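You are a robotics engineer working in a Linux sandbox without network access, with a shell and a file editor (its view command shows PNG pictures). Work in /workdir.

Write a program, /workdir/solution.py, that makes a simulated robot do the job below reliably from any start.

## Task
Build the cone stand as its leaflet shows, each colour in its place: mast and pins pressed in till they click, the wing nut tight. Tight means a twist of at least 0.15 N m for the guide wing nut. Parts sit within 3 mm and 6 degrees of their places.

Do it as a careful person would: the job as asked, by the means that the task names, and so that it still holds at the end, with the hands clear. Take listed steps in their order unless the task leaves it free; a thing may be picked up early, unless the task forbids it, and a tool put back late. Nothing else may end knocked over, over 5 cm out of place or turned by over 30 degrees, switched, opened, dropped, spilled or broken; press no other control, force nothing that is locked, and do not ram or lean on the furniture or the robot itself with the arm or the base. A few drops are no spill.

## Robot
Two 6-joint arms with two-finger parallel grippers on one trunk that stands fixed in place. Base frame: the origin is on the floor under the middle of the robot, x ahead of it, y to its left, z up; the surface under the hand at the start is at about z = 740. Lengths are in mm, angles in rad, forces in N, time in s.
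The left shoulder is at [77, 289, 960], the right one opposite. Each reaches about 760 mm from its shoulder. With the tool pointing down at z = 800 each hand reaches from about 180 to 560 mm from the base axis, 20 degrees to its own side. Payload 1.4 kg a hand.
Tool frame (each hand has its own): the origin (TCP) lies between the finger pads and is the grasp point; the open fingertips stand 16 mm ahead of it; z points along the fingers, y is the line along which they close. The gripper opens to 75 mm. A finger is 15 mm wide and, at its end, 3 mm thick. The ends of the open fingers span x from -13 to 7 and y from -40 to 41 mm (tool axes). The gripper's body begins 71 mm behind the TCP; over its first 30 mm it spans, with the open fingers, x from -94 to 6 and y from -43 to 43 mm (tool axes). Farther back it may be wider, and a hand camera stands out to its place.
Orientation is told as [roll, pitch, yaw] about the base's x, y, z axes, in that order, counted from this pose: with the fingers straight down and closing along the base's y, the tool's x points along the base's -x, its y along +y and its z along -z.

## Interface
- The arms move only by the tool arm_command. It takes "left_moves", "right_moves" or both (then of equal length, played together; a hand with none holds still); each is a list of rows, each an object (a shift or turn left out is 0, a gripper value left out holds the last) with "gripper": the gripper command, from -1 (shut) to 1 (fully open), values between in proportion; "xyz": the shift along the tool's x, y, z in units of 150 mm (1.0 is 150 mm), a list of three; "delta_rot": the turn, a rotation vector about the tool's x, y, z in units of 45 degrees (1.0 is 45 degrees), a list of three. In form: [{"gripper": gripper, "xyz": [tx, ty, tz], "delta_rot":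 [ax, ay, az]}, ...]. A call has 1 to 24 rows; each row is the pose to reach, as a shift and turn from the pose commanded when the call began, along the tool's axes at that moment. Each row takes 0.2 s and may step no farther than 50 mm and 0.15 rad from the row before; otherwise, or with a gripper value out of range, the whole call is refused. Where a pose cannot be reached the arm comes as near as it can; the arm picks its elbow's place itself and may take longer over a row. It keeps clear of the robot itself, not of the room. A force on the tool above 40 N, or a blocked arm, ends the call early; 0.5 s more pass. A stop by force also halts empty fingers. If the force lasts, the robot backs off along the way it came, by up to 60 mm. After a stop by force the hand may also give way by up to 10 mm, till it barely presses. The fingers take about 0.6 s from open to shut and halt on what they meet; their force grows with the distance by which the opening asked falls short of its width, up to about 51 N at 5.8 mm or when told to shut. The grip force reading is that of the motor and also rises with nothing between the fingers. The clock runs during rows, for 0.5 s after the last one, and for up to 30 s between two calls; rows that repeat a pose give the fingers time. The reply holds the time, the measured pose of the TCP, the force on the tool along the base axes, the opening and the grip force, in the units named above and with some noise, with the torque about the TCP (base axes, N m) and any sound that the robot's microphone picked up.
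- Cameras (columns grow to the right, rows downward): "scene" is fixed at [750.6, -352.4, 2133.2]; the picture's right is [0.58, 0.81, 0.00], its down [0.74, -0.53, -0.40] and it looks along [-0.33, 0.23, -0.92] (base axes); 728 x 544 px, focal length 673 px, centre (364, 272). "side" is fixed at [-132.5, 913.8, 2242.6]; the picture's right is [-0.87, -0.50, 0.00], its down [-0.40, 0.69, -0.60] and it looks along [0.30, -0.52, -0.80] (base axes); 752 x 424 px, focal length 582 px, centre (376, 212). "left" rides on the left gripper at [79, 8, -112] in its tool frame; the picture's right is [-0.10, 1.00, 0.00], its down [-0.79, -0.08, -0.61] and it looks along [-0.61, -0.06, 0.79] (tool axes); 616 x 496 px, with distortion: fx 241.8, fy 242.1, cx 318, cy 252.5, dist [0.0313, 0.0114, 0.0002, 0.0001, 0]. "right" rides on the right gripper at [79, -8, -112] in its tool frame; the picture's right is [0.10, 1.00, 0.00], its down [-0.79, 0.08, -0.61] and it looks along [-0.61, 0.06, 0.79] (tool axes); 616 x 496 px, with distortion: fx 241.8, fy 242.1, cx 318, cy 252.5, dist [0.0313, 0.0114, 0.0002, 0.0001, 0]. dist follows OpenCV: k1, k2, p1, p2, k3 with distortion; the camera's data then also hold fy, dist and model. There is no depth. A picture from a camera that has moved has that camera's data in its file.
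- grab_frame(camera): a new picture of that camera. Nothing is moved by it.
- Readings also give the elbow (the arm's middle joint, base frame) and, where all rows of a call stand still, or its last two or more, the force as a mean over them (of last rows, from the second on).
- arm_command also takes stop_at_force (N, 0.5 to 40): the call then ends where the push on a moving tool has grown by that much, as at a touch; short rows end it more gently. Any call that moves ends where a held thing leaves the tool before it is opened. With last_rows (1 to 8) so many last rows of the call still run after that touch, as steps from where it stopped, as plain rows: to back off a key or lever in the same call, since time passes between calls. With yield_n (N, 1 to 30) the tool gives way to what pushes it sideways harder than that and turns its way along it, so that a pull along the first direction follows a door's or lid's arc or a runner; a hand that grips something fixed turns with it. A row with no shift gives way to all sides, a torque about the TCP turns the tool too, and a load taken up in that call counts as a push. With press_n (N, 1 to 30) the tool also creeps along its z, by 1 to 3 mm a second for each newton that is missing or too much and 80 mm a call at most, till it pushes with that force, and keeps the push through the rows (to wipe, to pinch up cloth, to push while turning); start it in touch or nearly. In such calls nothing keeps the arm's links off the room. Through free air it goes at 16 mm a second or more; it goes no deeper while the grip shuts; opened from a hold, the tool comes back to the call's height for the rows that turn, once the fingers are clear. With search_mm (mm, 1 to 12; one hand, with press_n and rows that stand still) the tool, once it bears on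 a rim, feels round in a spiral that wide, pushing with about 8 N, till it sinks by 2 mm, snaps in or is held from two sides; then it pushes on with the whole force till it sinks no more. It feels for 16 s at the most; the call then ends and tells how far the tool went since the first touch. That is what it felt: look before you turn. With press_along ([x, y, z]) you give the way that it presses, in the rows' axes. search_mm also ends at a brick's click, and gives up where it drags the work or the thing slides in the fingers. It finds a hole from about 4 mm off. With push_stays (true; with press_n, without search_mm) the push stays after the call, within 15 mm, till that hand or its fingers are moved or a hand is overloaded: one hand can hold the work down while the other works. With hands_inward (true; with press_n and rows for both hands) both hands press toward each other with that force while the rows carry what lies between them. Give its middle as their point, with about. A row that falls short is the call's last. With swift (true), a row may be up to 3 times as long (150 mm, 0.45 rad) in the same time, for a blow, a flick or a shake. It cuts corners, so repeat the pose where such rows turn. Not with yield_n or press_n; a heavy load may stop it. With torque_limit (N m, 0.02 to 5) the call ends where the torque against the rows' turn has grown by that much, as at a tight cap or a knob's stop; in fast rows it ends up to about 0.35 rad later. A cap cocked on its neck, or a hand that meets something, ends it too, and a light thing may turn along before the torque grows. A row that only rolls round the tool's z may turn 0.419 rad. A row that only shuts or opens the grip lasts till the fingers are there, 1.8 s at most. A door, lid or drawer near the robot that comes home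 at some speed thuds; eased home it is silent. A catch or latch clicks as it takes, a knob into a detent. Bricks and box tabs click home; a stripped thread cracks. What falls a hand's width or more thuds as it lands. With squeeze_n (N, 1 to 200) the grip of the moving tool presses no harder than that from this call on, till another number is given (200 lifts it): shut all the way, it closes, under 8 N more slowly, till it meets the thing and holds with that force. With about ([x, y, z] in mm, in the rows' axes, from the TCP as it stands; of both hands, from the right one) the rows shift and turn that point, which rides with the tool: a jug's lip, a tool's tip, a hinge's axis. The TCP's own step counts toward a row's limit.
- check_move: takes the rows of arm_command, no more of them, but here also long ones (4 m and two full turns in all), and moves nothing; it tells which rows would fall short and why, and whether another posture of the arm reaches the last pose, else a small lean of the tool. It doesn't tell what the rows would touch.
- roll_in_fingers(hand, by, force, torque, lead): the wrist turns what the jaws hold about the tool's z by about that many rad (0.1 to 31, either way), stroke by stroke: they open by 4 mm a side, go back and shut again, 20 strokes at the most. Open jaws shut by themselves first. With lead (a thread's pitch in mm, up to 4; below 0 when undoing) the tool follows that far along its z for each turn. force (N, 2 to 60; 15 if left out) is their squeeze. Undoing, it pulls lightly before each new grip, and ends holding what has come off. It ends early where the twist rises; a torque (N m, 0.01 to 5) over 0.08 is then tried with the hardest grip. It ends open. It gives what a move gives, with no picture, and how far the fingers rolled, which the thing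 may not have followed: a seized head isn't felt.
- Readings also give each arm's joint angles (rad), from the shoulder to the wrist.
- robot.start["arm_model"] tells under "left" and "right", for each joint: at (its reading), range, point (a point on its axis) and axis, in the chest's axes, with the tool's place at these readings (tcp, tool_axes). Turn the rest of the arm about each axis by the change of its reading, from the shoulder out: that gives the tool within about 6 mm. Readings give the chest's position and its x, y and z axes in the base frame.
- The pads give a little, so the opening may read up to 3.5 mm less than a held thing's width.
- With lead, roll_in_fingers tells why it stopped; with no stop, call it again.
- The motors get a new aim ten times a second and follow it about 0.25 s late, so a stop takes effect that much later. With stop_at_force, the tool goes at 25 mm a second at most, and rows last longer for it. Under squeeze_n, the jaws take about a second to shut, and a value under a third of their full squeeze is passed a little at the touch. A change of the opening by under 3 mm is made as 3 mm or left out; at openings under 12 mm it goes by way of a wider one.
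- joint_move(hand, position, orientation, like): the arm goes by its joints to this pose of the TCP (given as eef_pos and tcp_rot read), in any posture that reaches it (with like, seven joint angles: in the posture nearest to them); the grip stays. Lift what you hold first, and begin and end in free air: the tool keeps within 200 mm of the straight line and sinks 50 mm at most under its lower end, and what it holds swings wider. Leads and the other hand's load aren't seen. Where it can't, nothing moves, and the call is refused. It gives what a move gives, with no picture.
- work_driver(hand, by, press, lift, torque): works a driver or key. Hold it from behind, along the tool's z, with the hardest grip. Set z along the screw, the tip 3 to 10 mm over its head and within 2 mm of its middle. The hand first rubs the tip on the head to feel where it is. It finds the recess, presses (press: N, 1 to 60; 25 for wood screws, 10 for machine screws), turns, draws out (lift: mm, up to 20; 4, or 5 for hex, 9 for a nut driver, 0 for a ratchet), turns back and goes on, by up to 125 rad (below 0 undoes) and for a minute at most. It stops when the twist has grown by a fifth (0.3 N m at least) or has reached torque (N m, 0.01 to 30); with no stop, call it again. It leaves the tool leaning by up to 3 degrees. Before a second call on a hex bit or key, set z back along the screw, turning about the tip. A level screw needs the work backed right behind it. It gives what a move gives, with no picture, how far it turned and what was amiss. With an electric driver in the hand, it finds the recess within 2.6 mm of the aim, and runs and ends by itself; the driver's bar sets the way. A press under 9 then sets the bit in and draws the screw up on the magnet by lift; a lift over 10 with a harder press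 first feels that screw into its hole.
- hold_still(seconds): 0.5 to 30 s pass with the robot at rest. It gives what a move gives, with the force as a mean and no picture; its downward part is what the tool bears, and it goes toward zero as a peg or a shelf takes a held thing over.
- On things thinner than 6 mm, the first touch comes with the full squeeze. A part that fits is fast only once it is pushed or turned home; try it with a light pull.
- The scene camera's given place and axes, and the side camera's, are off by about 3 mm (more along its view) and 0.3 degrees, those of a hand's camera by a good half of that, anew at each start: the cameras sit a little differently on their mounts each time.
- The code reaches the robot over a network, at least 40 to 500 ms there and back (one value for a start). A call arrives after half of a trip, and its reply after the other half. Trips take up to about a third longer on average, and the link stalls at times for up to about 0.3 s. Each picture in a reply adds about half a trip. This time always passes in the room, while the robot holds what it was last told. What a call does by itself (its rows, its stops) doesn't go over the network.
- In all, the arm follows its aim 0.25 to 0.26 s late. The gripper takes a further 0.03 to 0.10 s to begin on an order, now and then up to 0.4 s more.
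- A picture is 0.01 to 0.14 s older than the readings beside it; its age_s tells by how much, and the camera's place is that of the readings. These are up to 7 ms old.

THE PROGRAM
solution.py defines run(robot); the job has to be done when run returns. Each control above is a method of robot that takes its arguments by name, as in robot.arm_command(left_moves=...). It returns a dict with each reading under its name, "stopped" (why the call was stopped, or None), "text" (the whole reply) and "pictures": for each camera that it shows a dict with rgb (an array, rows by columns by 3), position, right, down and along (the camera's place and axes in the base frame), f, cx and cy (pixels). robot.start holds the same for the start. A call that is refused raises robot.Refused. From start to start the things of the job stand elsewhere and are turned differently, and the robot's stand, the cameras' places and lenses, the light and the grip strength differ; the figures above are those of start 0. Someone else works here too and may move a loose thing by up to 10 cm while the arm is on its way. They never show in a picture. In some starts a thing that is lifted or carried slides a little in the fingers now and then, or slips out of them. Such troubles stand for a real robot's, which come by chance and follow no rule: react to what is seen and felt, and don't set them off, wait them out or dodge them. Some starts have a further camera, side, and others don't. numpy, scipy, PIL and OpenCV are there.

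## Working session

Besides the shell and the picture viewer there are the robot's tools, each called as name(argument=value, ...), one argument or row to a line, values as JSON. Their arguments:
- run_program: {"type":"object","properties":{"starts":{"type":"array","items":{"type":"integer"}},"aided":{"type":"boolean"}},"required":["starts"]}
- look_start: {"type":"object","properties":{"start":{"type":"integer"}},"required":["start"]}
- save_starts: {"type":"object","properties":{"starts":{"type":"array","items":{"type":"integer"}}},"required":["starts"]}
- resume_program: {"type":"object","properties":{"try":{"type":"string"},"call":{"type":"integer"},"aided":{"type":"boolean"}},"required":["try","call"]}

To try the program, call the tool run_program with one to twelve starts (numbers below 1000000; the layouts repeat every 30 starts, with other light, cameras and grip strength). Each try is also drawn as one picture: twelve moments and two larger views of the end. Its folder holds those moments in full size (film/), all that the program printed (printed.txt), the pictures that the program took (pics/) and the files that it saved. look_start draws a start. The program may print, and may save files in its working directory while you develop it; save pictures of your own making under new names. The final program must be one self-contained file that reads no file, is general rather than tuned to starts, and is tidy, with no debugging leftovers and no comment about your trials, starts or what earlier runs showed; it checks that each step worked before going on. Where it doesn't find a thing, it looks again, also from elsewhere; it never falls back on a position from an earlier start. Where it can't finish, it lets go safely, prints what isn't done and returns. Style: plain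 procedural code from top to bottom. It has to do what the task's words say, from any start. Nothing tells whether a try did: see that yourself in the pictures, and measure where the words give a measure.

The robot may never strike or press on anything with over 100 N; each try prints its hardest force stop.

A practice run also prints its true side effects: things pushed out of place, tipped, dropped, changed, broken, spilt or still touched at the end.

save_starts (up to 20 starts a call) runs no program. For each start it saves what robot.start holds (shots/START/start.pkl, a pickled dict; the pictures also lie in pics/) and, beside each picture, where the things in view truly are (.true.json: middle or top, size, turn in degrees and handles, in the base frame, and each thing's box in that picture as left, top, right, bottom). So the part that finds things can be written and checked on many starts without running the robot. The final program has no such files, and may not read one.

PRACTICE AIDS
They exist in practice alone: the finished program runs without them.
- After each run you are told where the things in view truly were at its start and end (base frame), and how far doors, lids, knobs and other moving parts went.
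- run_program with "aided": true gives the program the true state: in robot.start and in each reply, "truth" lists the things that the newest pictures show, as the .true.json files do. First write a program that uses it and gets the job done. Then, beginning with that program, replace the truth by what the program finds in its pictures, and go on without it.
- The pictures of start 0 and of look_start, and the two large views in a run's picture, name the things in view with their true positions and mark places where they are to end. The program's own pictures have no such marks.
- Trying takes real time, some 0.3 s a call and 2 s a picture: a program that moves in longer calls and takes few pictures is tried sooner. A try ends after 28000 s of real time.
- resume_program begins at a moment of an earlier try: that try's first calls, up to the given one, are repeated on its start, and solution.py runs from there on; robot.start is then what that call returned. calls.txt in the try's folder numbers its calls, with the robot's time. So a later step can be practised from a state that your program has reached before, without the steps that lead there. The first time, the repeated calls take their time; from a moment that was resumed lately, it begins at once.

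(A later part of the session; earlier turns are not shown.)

```bash
cd /workdir; ls; ls src dev runs; cat src/a_geometry.py
```

```text
dev
pics
runs
shots
solution.py
src
start0
dev:
ba.py
c1.py
c2.py
c3.pkl
c3.py
c4.py
c5.py
c6.py
c7.py
c8.py
c9.py
cam.py
cam0.pkl
cam15.pkl
cam3.pkl
e1.py
e2.py
e3.py
k0.py
k1.py
kin.py
lib0.py
lib1.py
m1.png
m2.png
m3.png
models0.py
mont.py
o0.txt
o15.txt
o3.txt
plot.py
t1.py
tab.py
tab2.py
truth.py
v13.pkl
v21.pkl
vis.py

runs:
002_start1
004_start0
005_start0
005_start15
005_start3
006_start21
007_start13
007_start21
008_start0
008_start13
008_start3
009_start0
009_start13

src:
a_geometry.py
b_shapes.py
c_vision.py
"""Builds the cone stand: mast, collar, pins, dishes, pads, holders, cones, guide, washer and wing nut.

Every part has a small model of its edges. Pictures are fitted to these models in one filter, which also learns
how far each arm truly lies from its readings. Lengths are in mm, angles in rad, poses are 4 x 4 matrices.
"""
import cv2
import numpy as np
from scipy.spatial.transform import Rotation

X, Y, Z = 0, 1, 2
DEG = np.pi / 180
TABLE = 740.0
SIDE = {'left': 1.0, 'right': -1.0}
OTHER = {'left': 'right', 'right': 'left'}
JOINT_LOW = np.array([-2.583, -1.535, 0.035, -1.535, 0.035, -2.059])
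JOINT_HIGH = np.array([3.019, 2.059, 3.054, 1.535, 3.106, 2.059])


class Record:
    """A bundle of named values."""

    def __init__(self, **fields):
        self.__dict__.update(fields)


class Trouble(Exception):
    """A step did not work out."""


world = Record()


# ---------------------------------------------------------------- poses and arm kinematics

def unit(v):
    return v / np.maximum(np.linalg.norm(v, axis=-1, keepdims=True), 1e-9)


def shift(x=0.0, y=0.0, z=0.0):
    x, y, z = np.broadcast_arrays(x, y, z)
    T = np.zeros(x.shape + (4, 4)) + np.eye(4)
    T[..., X, 3], T[..., Y, 3], T[..., Z, 3] = x, y, z
    return T


def turn(axis, angle):
    i, j = (axis + 1) % 3, (axis + 2) % 3
    T = np.zeros(np.shape(angle) + (4, 4)) + np.eye(4)
    T[..., i, i] = T[..., j, j] = np.cos(angle)
    T[..., j, i] = np.sin(angle)
    T[..., i, j] = -np.sin(angle)
    return T


def inverse(T):
    out = np.zeros(T.shape)
    out[..., :3, :3] = np.swapaxes(T[..., :3, :3], -1, -2)
    out[..., :3, 3] = -(out[..., :3, :3] @ T[..., :3, 3:])[..., 0]
    out[..., 3, 3] = 1
    return out


def apply(T, points):
    """Points (n x 3) moved by one pose or by each of many."""
    return points @ np.swapaxes(T[..., :3, :3], -1, -2) + T[..., None, :3, 3]


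def step_pose(step):
    """The pose for a shift and a rotation vector."""
    T = shift(step[..., 0], step[..., 1], step[..., 2])
    T[..., :3, :3] = Rotation.from_rotvec(step[..., 3:]).as_matrix()
    return T


def pose_step(T):
    return np.concatenate([T[..., :3, 3], Rotation.from_matrix(T[..., :3, :3]).as_rotvec()], -1)


def blend(A, B, shares):
    """Poses on the straight way from A to B."""
    return A @ step_pose(np.multiply.outer(shares, pose_step(inverse(A) @ B)))


def carry_over(T):
    """Turns a small step of a frame into the step of a frame that sits at T in it."""
    R = T[:3, :3].T
    return np.block([[R, R @ np.cross(T[:3, 3], np.eye(3))], [np.zeros((3, 3)), R]])


def tool_pose(place, yaw=0.0, pitch=0.0):
    """Fingers down, pitched forward and then turned about the vertical."""
    return shift(*place) @ turn(Z, yaw) @ turn(Y, np.pi - pitch)


def links(hand, q):
    """The frames of the six links and of the tool."""
    s = SIDE[hand]
    frames = [shift(60, 300 * s, 960) @ turn(Z, -s * q[..., 0])]
    for offset, axis, angle in (((20, 0, 0), Y, q[..., 1]), ((0, 0, 264), Y, q[..., 2]), ((-60, 0, 245), Y, q[..., 3]),
                                ((0, 0, 74), X, -s * q[..., 4]), ((0, 0, 0), Y, q[..., 5]),
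                                ((44, -s * 166.3, 0), X, s * np.pi / 2)):
        T = turn(axis, angle)
        T[..., :3, 3] = offset
        frames.append(frames[-1] @ T)
    return frames


def solve_joints(hand, T):
    """Joint angles for tool poses, NaN where the arm is too short."""
    s = SIDE[hand]
    wrist = T[..., :3, 3] - 166.3 * T[..., :3, Z] - 44 * T[..., :3, X] - (60, 300 * s, 960)
    yaw = np.arctan2(wrist[..., Y], wrist[..., X])
    R = turn(Z, -yaw) @ T
    bend = np.arccos(np.clip(-s * R[..., Y, Z], -1, 1))
    pitch = np.arctan2(R[..., X, Z], R[..., Z, Z])
    R = turn(X, s * bend) @ turn(Y, -pitch) @ R
    out = np.hypot(wrist[..., X], wrist[..., Y]) - 20 - 74 * np.sin(pitch)
    up = wrist[..., Z] - 74 * np.cos(pitch)
    forearm = np.hypot(60, 245)
    cosine = (out ** 2 + up ** 2 - 264 ** 2 - forearm ** 2) / (2 * 264 * forearm)
    fold = np.arccos(np.where(abs(cosine) <= 1, cosine, np.nan))
    shoulder = np.arctan2(out, up) - np.arctan2(forearm * np.sin(fold), 264 + forearm * cosine)
    elbow = fold + np.arctan2(60, 245)
    tilt = (pitch - shoulder - elbow + np.pi) % (2 * np.pi) - np.pi
    return np.stack([-s * yaw, shoulder, elbow, tilt, bend, np.arctan2(-R[..., Z, X], R[..., X, X])], -1)


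def joint_room(q):
    """How far the joints stay from their limits and the arm from being stretched out."""
    room = np.minimum(np.minimum(q - JOINT_LOW, JOINT_HIGH - q).min(-1), 0.4 * (q[..., 2] - 0.35))
    return np.nan_to_num(room, nan=-1.0)


def joint_axes(hand, frames):
    axes = ((0, 0, -SIDE[hand]), (0, 1, 0), (0, 1, 0), (0, 1, 0), (-SIDE[hand], 0, 0), (0, 1, 0))
    return np.stack([T[..., :3, :3] @ axis for T, axis in zip(frames, axes)], -2)


def jacobian(hand, q):
    """The tool's shift and turn, in base axes, per radian of each joint."""
    frames = links(hand, q)
    axes = joint_axes(hand, frames)
    levers = frames[6][:3, 3] - np.array([T[:3, 3] for T in frames[:6]])
    return np.vstack([np.cross(axes, levers).T, axes.T])


def weight_torques(hand, q):
    """The torque of the arm's own weight on each joint, in N m."""
    frames = links(hand, q)
    axes = joint_axes(hand, frames)
    torques = np.zeros(q.shape)
    for link, mass, centre in ((1, 1.4, (0, 0, 132)), (2, 1.0, (-55, 0, 120)), (3, 0.45, (0, 0, 60)), (4, 0.4, (0, 0, 0)),
                               (6, 0.65, (-42, 0, -85))):
        place = frames[link][..., :3, :3] @ centre + frames[link][..., :3, 3]
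        for j in range(1, min(link + 1, 6)):
            lever = place - frames[j][..., :3, 3]
            torques[..., j] += 9.8e-3 * mass * (axes[..., j, Y] * lever[..., X] - axes[..., j, X] * lever[..., Y])
    return torques
```

```bash
cd /workdir; cat src/b_shapes.py
```

```text
# ---------------------------------------------------------------- shapes
# An edge sample is (point, step along the edge, normal of one face, normal of the other face).
# A solid is convex: rows of (outward normal, offset), with its corner points beside it.

def line(a, b, normal, other_normal):
    count = int(np.clip(np.linalg.norm(b - a) / 1.5, 3, 50))
    points = a + np.outer((np.arange(count) + 0.5) / count, b - a)
    return np.hstack([points, np.tile(np.r_[(b - a) / count, normal, other_normal], (count, 1))])


def round_about(count):
    angles = np.arange(count) * 2 * np.pi / count
    return np.c_[np.cos(angles), np.sin(angles), 0 * angles]


def circle(radius, z, facing, outward, slope=0.0):
    out = round_about(int(np.clip(4 * radius, 16, 72)))
    along = np.cross((0, 0, 1), out) * 2 * np.pi * radius / len(out)
    return np.hstack([radius * out + (0, 0, z), along, 0 * out + (0, 0, facing), unit(outward * out + (0, 0, slope))])


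def piece(edges=(), solids=(), cones=(), paint=()):
    """Paint is a list of (colour, points on the surface with their normals)."""
    return Record(edges=list(edges), solids=list(solids), cones=list(cones), paint=list(paint))


def prism(outline, y0, y1, colour, hidden=()):
    """An anticlockwise convex outline in (x, z), drawn out along y. Sides listed as hidden have no edges."""
    corners = np.insert(np.array(outline, float), 1, 0, axis=1)
    following = np.roll(corners, -1, 0)
    normals = unit(np.cross((0, 1, 0), following - corners))
    near, far, across = np.array([0, y0, 0.0]), np.array([0, y1, 0.0]), np.array([0, 1.0, 0])
    edges, spots = [], []
    for i, (a, b) in enumerate(zip(corners, following)):
        if i in hidden:
            continue
        edges += [line(a + near, b + near, normals[i], -across), line(a + far, b + far, normals[i], across)]
        if (i - 1) % len(corners) not in hidden:
            edges.append(line(a + near, a + far, normals[i], normals[i - 1]))
        for u in shares(np.linalg.norm(b - a)):
            spots += [np.r_[a + u * (b - a) + near + v * (far - near), normals[i]] for v in shares(y1 - y0)]
        for u in shares(np.linalg.norm(b - a)):
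            inner = 0.6 * (a + u * (b - a)) + 0.4 * corners.mean(0)
            spots += [np.r_[inner + near, -across], np.r_[inner + far, across]]
    planes = np.vstack([np.c_[normals, np.sum(normals * corners, 1)], [0, 1, 0, y1], [0, -1, 0, -y0]])
    return piece(edges, [(planes, np.vstack([corners + near, corners + far]))], paint=[(colour, np.array(spots))])


def shares(length):
    count = int(np.clip(np.sqrt(length / 3), 1, 8))
    return (np.arange(count) + 0.5) / count


def box(x, y, z, colour, hidden=()):
    """Its sides count 0 to 3: bottom, +x, top, -x."""
    return prism([(x[0], z[0]), (x[1], z[0]), (x[1], z[1]), (x[0], z[1])], y[0], y[1], colour, hidden)


def cone(z0, r0, z1, r1, colour, bore=0.0, rims=(-1, 1)):
    slope = (r0 - r1) / (z1 - z0)
    out = round_about(12)
    normals = unit(out + (0, 0, slope))
    planes = np.vstack([np.c_[normals, np.sum(normals * (0.98 * r0 * out + (0, 0, z0)), 1)], [0, 0, 1, z1], [0, 0, -1, -z0]])
    ends = [(z, r, facing) for z, r, facing in ((z0, r0, -1), (z1, r1, 1)) if facing in rims]
    spots = [np.c_[(r0 + u * (r1 - r0)) * out + (0, 0, z0 + u * (z1 - z0)), normals] for u in shares(z1 - z0)]
    spots += [np.c_[(bore + u * (r - bore)) * out + (0, 0, z), 0 * out + (0, 0, facing)]
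              for z, r, facing in ends if r - bore > 2 for u in shares(r - bore)]
    return piece([circle(r, z, facing, 1, slope) for z, r, facing in ends],
                 [(planes, np.vstack([r0 * out + (0, 0, z0), r1 * out + (0, 0, z1)]))], [(z0, r0, z1, r1)],
                 [(colour, np.vstack(spots))])


def round_hole(radius, z, facing=1):
    return piece([circle(radius, z, facing, 0, facing)])


def square_hole(half, z, facing=1):
    corners = np.array([(half, half, z), (-half, half, z), (-half, -half, z), (half, -half, z)])
    return piece([line(corners[i - 1], corners[i], (0, 0, facing), (0, 0, facing)) for i in range(4)])


def moved(T, part):
    R = T[:3, :3].T
    edges = [np.hstack([apply(T, e[:, :3]), e[:, 3:6] @ R, e[:, 6:9] @ R, e[:, 9:] @ R]) for e in part.edges]
    solids = [(np.c_[p[:, :3] @ R, p[:, 3] + p[:, :3] @ R @ T[:3, 3]], apply(T, c)) for p, c in part.solids]
    return piece(edges, solids, paint=[(colour, np.c_[apply(T, s[:, :3]), s[:, 3:] @ R]) for colour, s in part.paint])


def bulk(part):
    """The part only as something that is in the way."""
    return piece(solids=part.solids)


def model(*parts, rests=(np.eye(4),), repeats=1, deck=None):
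    """Rests are the ways it can lie; it looks the same so many times in a turn (0: always); things may lie on its deck."""
    solids = [solid for part in parts for solid in part.solids]
    corners = np.vstack([c for _, c in solids])
    paint = {}
    for colour, spots in (entry for part in parts for entry in part.paint):
        buried = np.any([(spots[:, :3] @ p[:, :3].T - p[:, 3] + spots[:, 3:] @ p[:, :3].T * 0.3).max(1) < 0 for p, _ in solids], 0)
        paint[colour] = np.vstack([paint.get(colour, np.zeros((0, 6))), spots[~buried]])
    edges = np.vstack([np.zeros((0, 12))] + [e for part in parts for e in part.edges])
    cones = np.array([c for part in parts for c in part.cones]).reshape(-1, 4)
    skin = [corners, edges[::3, :3]]
    skin += [(r0 + u * (r1 - r0)) * round_about(8) + (0, 0, z0 + u * (z1 - z0))
             for z0, r0, z1, r1 in cones for u in np.arange(8, z1 - z0, 8) / (z1 - z0)]
    skin = np.vstack(skin)
    skin = skin[np.sort(np.unique(np.round(skin / 5), axis=0, return_index=True)[1])]
    middle = (corners.min(0) + corners.max(0)) / 2
    return Record(edges=edges, cones=cones, paint=paint, solids=solids, skin=skin, middle=middle,
                  planes=np.vstack([p for p, _ in solids]), firsts=np.cumsum([0] + [len(p) for p, _ in solids[:-1]]),
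                  radius=np.linalg.norm(corners - middle, axis=1).max(), rests=rests, repeats=repeats, deck=deck)


PIN_PLACES = (95.0, 0.0, -95.0)
CONE_COLOURS = ('gold', 'blue', 'white')
SOCKET = (75.0, 0.0, 45.0)
MAST_LENGTH = 215.0
TENON_TOP = MAST_LENGTH + 11.7
STUD_TOP = TENON_TOP + 9.5
PIN_TOP = 86.0
UPRIGHT, UPSIDE_DOWN, LYING = np.eye(4), turn(X, np.pi), turn(X, np.pi / 2)
WING = [(5.5, 1.8), (17.4, 8.2), (17.3, 17.0), (14.0, 18.4), (10.0, 16.5), (5.5, 4.0)]
FINGER_BACK = [(6, 3.3, 15.5), (6, 7.3, -11), (6, 21.0, -45)]
FINGER_EDGE = [(-3, 0.3, 15.5), (-22, 1.0, -4), (-45, 2.0, -28)]


def spool(colour):
    return model(cone(10, 31.3, 107, 21.6, colour, bore=16), cone(107, 15, 115, 14.7, 'cream', bore=13, rims=(1,)),
                 round_hole(12.3, 115), bulk(cone(0, 27, 10, 27, 'cream')), rests=(UPRIGHT, turn(X, 95.7 * DEG)), repeats=0)


def finger():
    edges = [line(np.array(a, float), np.array(b, float), (1, 0, 0), (0, 0, -1))
             for track in (FINGER_BACK, FINGER_EDGE, [FINGER_BACK[0], FINGER_EDGE[0]]) for a, b in zip(track, track[1:])]
    return model(piece(edges), bulk(box((0, 1), (2, 3), (0, 1), 'black')))


MODELS = {
    'table': model(box((-410, 410), (-427, 427), (-30, 0), 'table')),
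    'leaflet': model(prism([(0, 0), (3, -2), (173, 248), (170, 250)], -217, 217, 'paper'),
                     bulk(prism([(0, 0), (190, 0), (190, 3), (0, 3)], -217, 217, 'paper')),
                     bulk(prism([(0, 0), (190, 0), (120, 175)], -140, 140, 'paper'))),
    'board': model(box((-150, 150), (-105, 105), (0, 8), 'wood'), box((120, 150), (-100, 100), (8, 22), 'wood', hidden=(0,)),
                   *[bulk(moved(shift(-30, y), cone(8, 8, 23, 8, 'wood'))) for y in (-72, 0, 72)],
                   bulk(moved(shift(-110), cone(8, 4, 22, 3, 'wood'))), deck=(150, 105, 8)),
    'rack': model(*[box((-57, 57), (y - 5, y + 5), (0, 12), 'wood') for y in (-75, 0, 75)],
                  *[box((37, 49), y, (0, 12), 'wood') for y in ((-70, -5), (5, 70))], deck=(57, 80, 12)),
    'base': model(box((-40, 40), (-145, 145), (0, 20), 'base'), box((40, 100), (-40, 40), (0, 10), 'base', hidden=(3,)),
                  box((63, 87), (-12, 12), (10, 45), 'base'), moved(shift(75), square_hole(5.2, 45)),
                  *[moved(shift(0, y), round_hole(3.1, 20)) for y in PIN_PLACES], deck=(40, 145, 20)),
    'mast': model(box((-4.95, 4.95), (-4.95, 4.95), (0, MAST_LENGTH), 'cream'),
                  box((-3.4, 3.4), (-3.4, 3.4), (MAST_LENGTH, TENON_TOP), 'steel', hidden=(0,)),
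                  cone(TENON_TOP, 2.4, STUD_TOP, 2.4, 'steel', rims=(1,)), rests=(LYING,), repeats=4),
    'collar': model(box((-13, 13), (-13, 13), (0, 14), 'black'), square_hole(5.5, 14), square_hole(5.5, 0, -1),
                    rests=(UPRIGHT, LYING), repeats=4),
    'pin': model(cone(0, 9, 8, 9, 'steel', bore=3), cone(8, 2.9, PIN_TOP - 1, 2.9, 'steel', rims=(1,)),
                 bulk(cone(-12, 2.9, 0, 2.9, 'steel')), rests=(turn(X, 94 * DEG),), repeats=0),
    'dish': model(round_hole(43, 9), cone(4, 8.7, 16, 8.7, 'cream', bore=3.2, rims=(1,)), round_hole(3.2, 16),
                  piece(paint=cone(0, 36, 4, 36, 'cream', bore=9).paint), bulk(cone(0, 36, 4, 39, 'cream')),
                  *[bulk(moved(turn(Z, a), box((37, 42), (-17, 17), (4, 9), 'cream'))) for a in np.arange(8) * np.pi / 4],
                  rests=(UPRIGHT, turn(X, 170 * DEG)), repeats=0),
    'pad': model(cone(0, 27.7, 6, 27.7, 'red', bore=9.85), round_hole(9.85, 6), round_hole(9.85, 0, -1), repeats=0),
    'holder': model(cone(0, 22.2, 50, 16, 'green', bore=3.4), round_hole(3.4, 50), round_hole(3.4, 0, -1),
                    rests=(UPRIGHT, turn(X, 97 * DEG), UPSIDE_DOWN), repeats=0),
    'gold': spool('gold'), 'blue': spool('blue'), 'white': spool('white'),
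    'guide': model(box((-82, -68), (-108, 108), (0, 8), 'cream'), box((-68, -10), (-6, 6), (0, 8), 'cream', hidden=(1, 3)),
                   box((-10, 10), (-10, 10), (0, 12), 'cream'), square_hole(3.65, 12), square_hole(3.65, 0, -1),
                   *[moved(shift(-75, y), round_hole(4.7, 8)) for y in PIN_PLACES]),
    'washer': model(cone(0, 9, 2, 9, 'brass', bore=3, rims=(1,)), round_hole(3, 2), repeats=0),
    'nut': model(cone(0, 7.1, 8.2, 7.1, 'steel', bore=3.1), round_hole(3.1, 0, -1), round_hole(3.1, 8.2),
                 *[moved(turn(Z, a), prism(WING, -2.25, 2.25, 'steel', hidden=(5,))) for a in (0, np.pi)],
                 rests=(UPRIGHT, LYING, UPSIDE_DOWN), repeats=2),
    'finger': finger(),
    'trunk': model(bulk(box((-80, 160), (-427, 427), (795, 856), 'black')), bulk(box((-90, -5), (-42, 42), (850, 1900), 'black'))),
    'neighbours': model(bulk(box((-360, 500), (437, 800), (0, 295), 'paper'))),
}


# ---------------------------------------------------------------- the arms as balls (x, y, z, radius)

def row_of_balls(a, b, radius, count):
    return np.c_[np.linspace(a, b, count), np.full(count, radius)]


def finger_balls():
    rows = []
    for z, radius in ((14.3, 1.7), (10, 2), (5, 2.4), (-1, 2.8), (-8, 3.3), (-16, 4.3), (-26, 6), (-38, 8), (-52, 10)):
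        far = np.interp(z, (-48, -40, -28, 16), (-90, -60, -45, -3)) + radius
        y = np.interp(z, (-48, -11, 16), (22.5, 7.4, 3.4)) - radius
        rows.append(row_of_balls((6 - radius, y, z), (far, y, z), radius, int(np.ceil((6 - far) / (2.4 * radius)))))
    return np.vstack(rows)


FINGER_BALLS = finger_balls()
HAND_BALLS = np.vstack([row_of_balls((-82, y, -75), (-6, y, -75), 14, 5) for y in (-30, -10, 10, 30)]
                       + [row_of_balls((-44, 0, -105), (-44, 0, -185), 34, 4), [(-84, 0, -98, 22)],
                          row_of_balls((-5, -4, -122), (62, -7, -122), 8, 7), row_of_balls((82, -18, -122), (82, 2, -122), 17, 3)])
LINK_BALLS = {1: row_of_balls((0, 0, 60), (0, 0, 264), 44, 5),
              2: np.vstack([[(-30, 0, 10, 52)], row_of_balls((-60, 0, 50), (-60, 0, 200), 44, 4), [(-60, 0, 245, 52)]]),
              3: np.array([(-35, 0, 35, 42), (-55, 0, 74, 38), (-82, 0, 74, 38)], float)}


def hand_balls(hand, opening):
    """The fingers, then the rest of the hand, in the tool's frame."""
    one = FINGER_BALLS + (0, opening / 2, 0, 0)
    return np.vstack([one, one * (1, -1, 1, 1), HAND_BALLS * (1, -SIDE[hand], 1, 1)])


def arm_balls(frames):
    """Centres and radii of the balls that stand for the links."""
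    return (np.concatenate([apply(frames[link], balls[:, :3]) for link, balls in LINK_BALLS.items()], -2),
            np.concatenate([balls[:, 3] for balls in LINK_BALLS.values()]))
```

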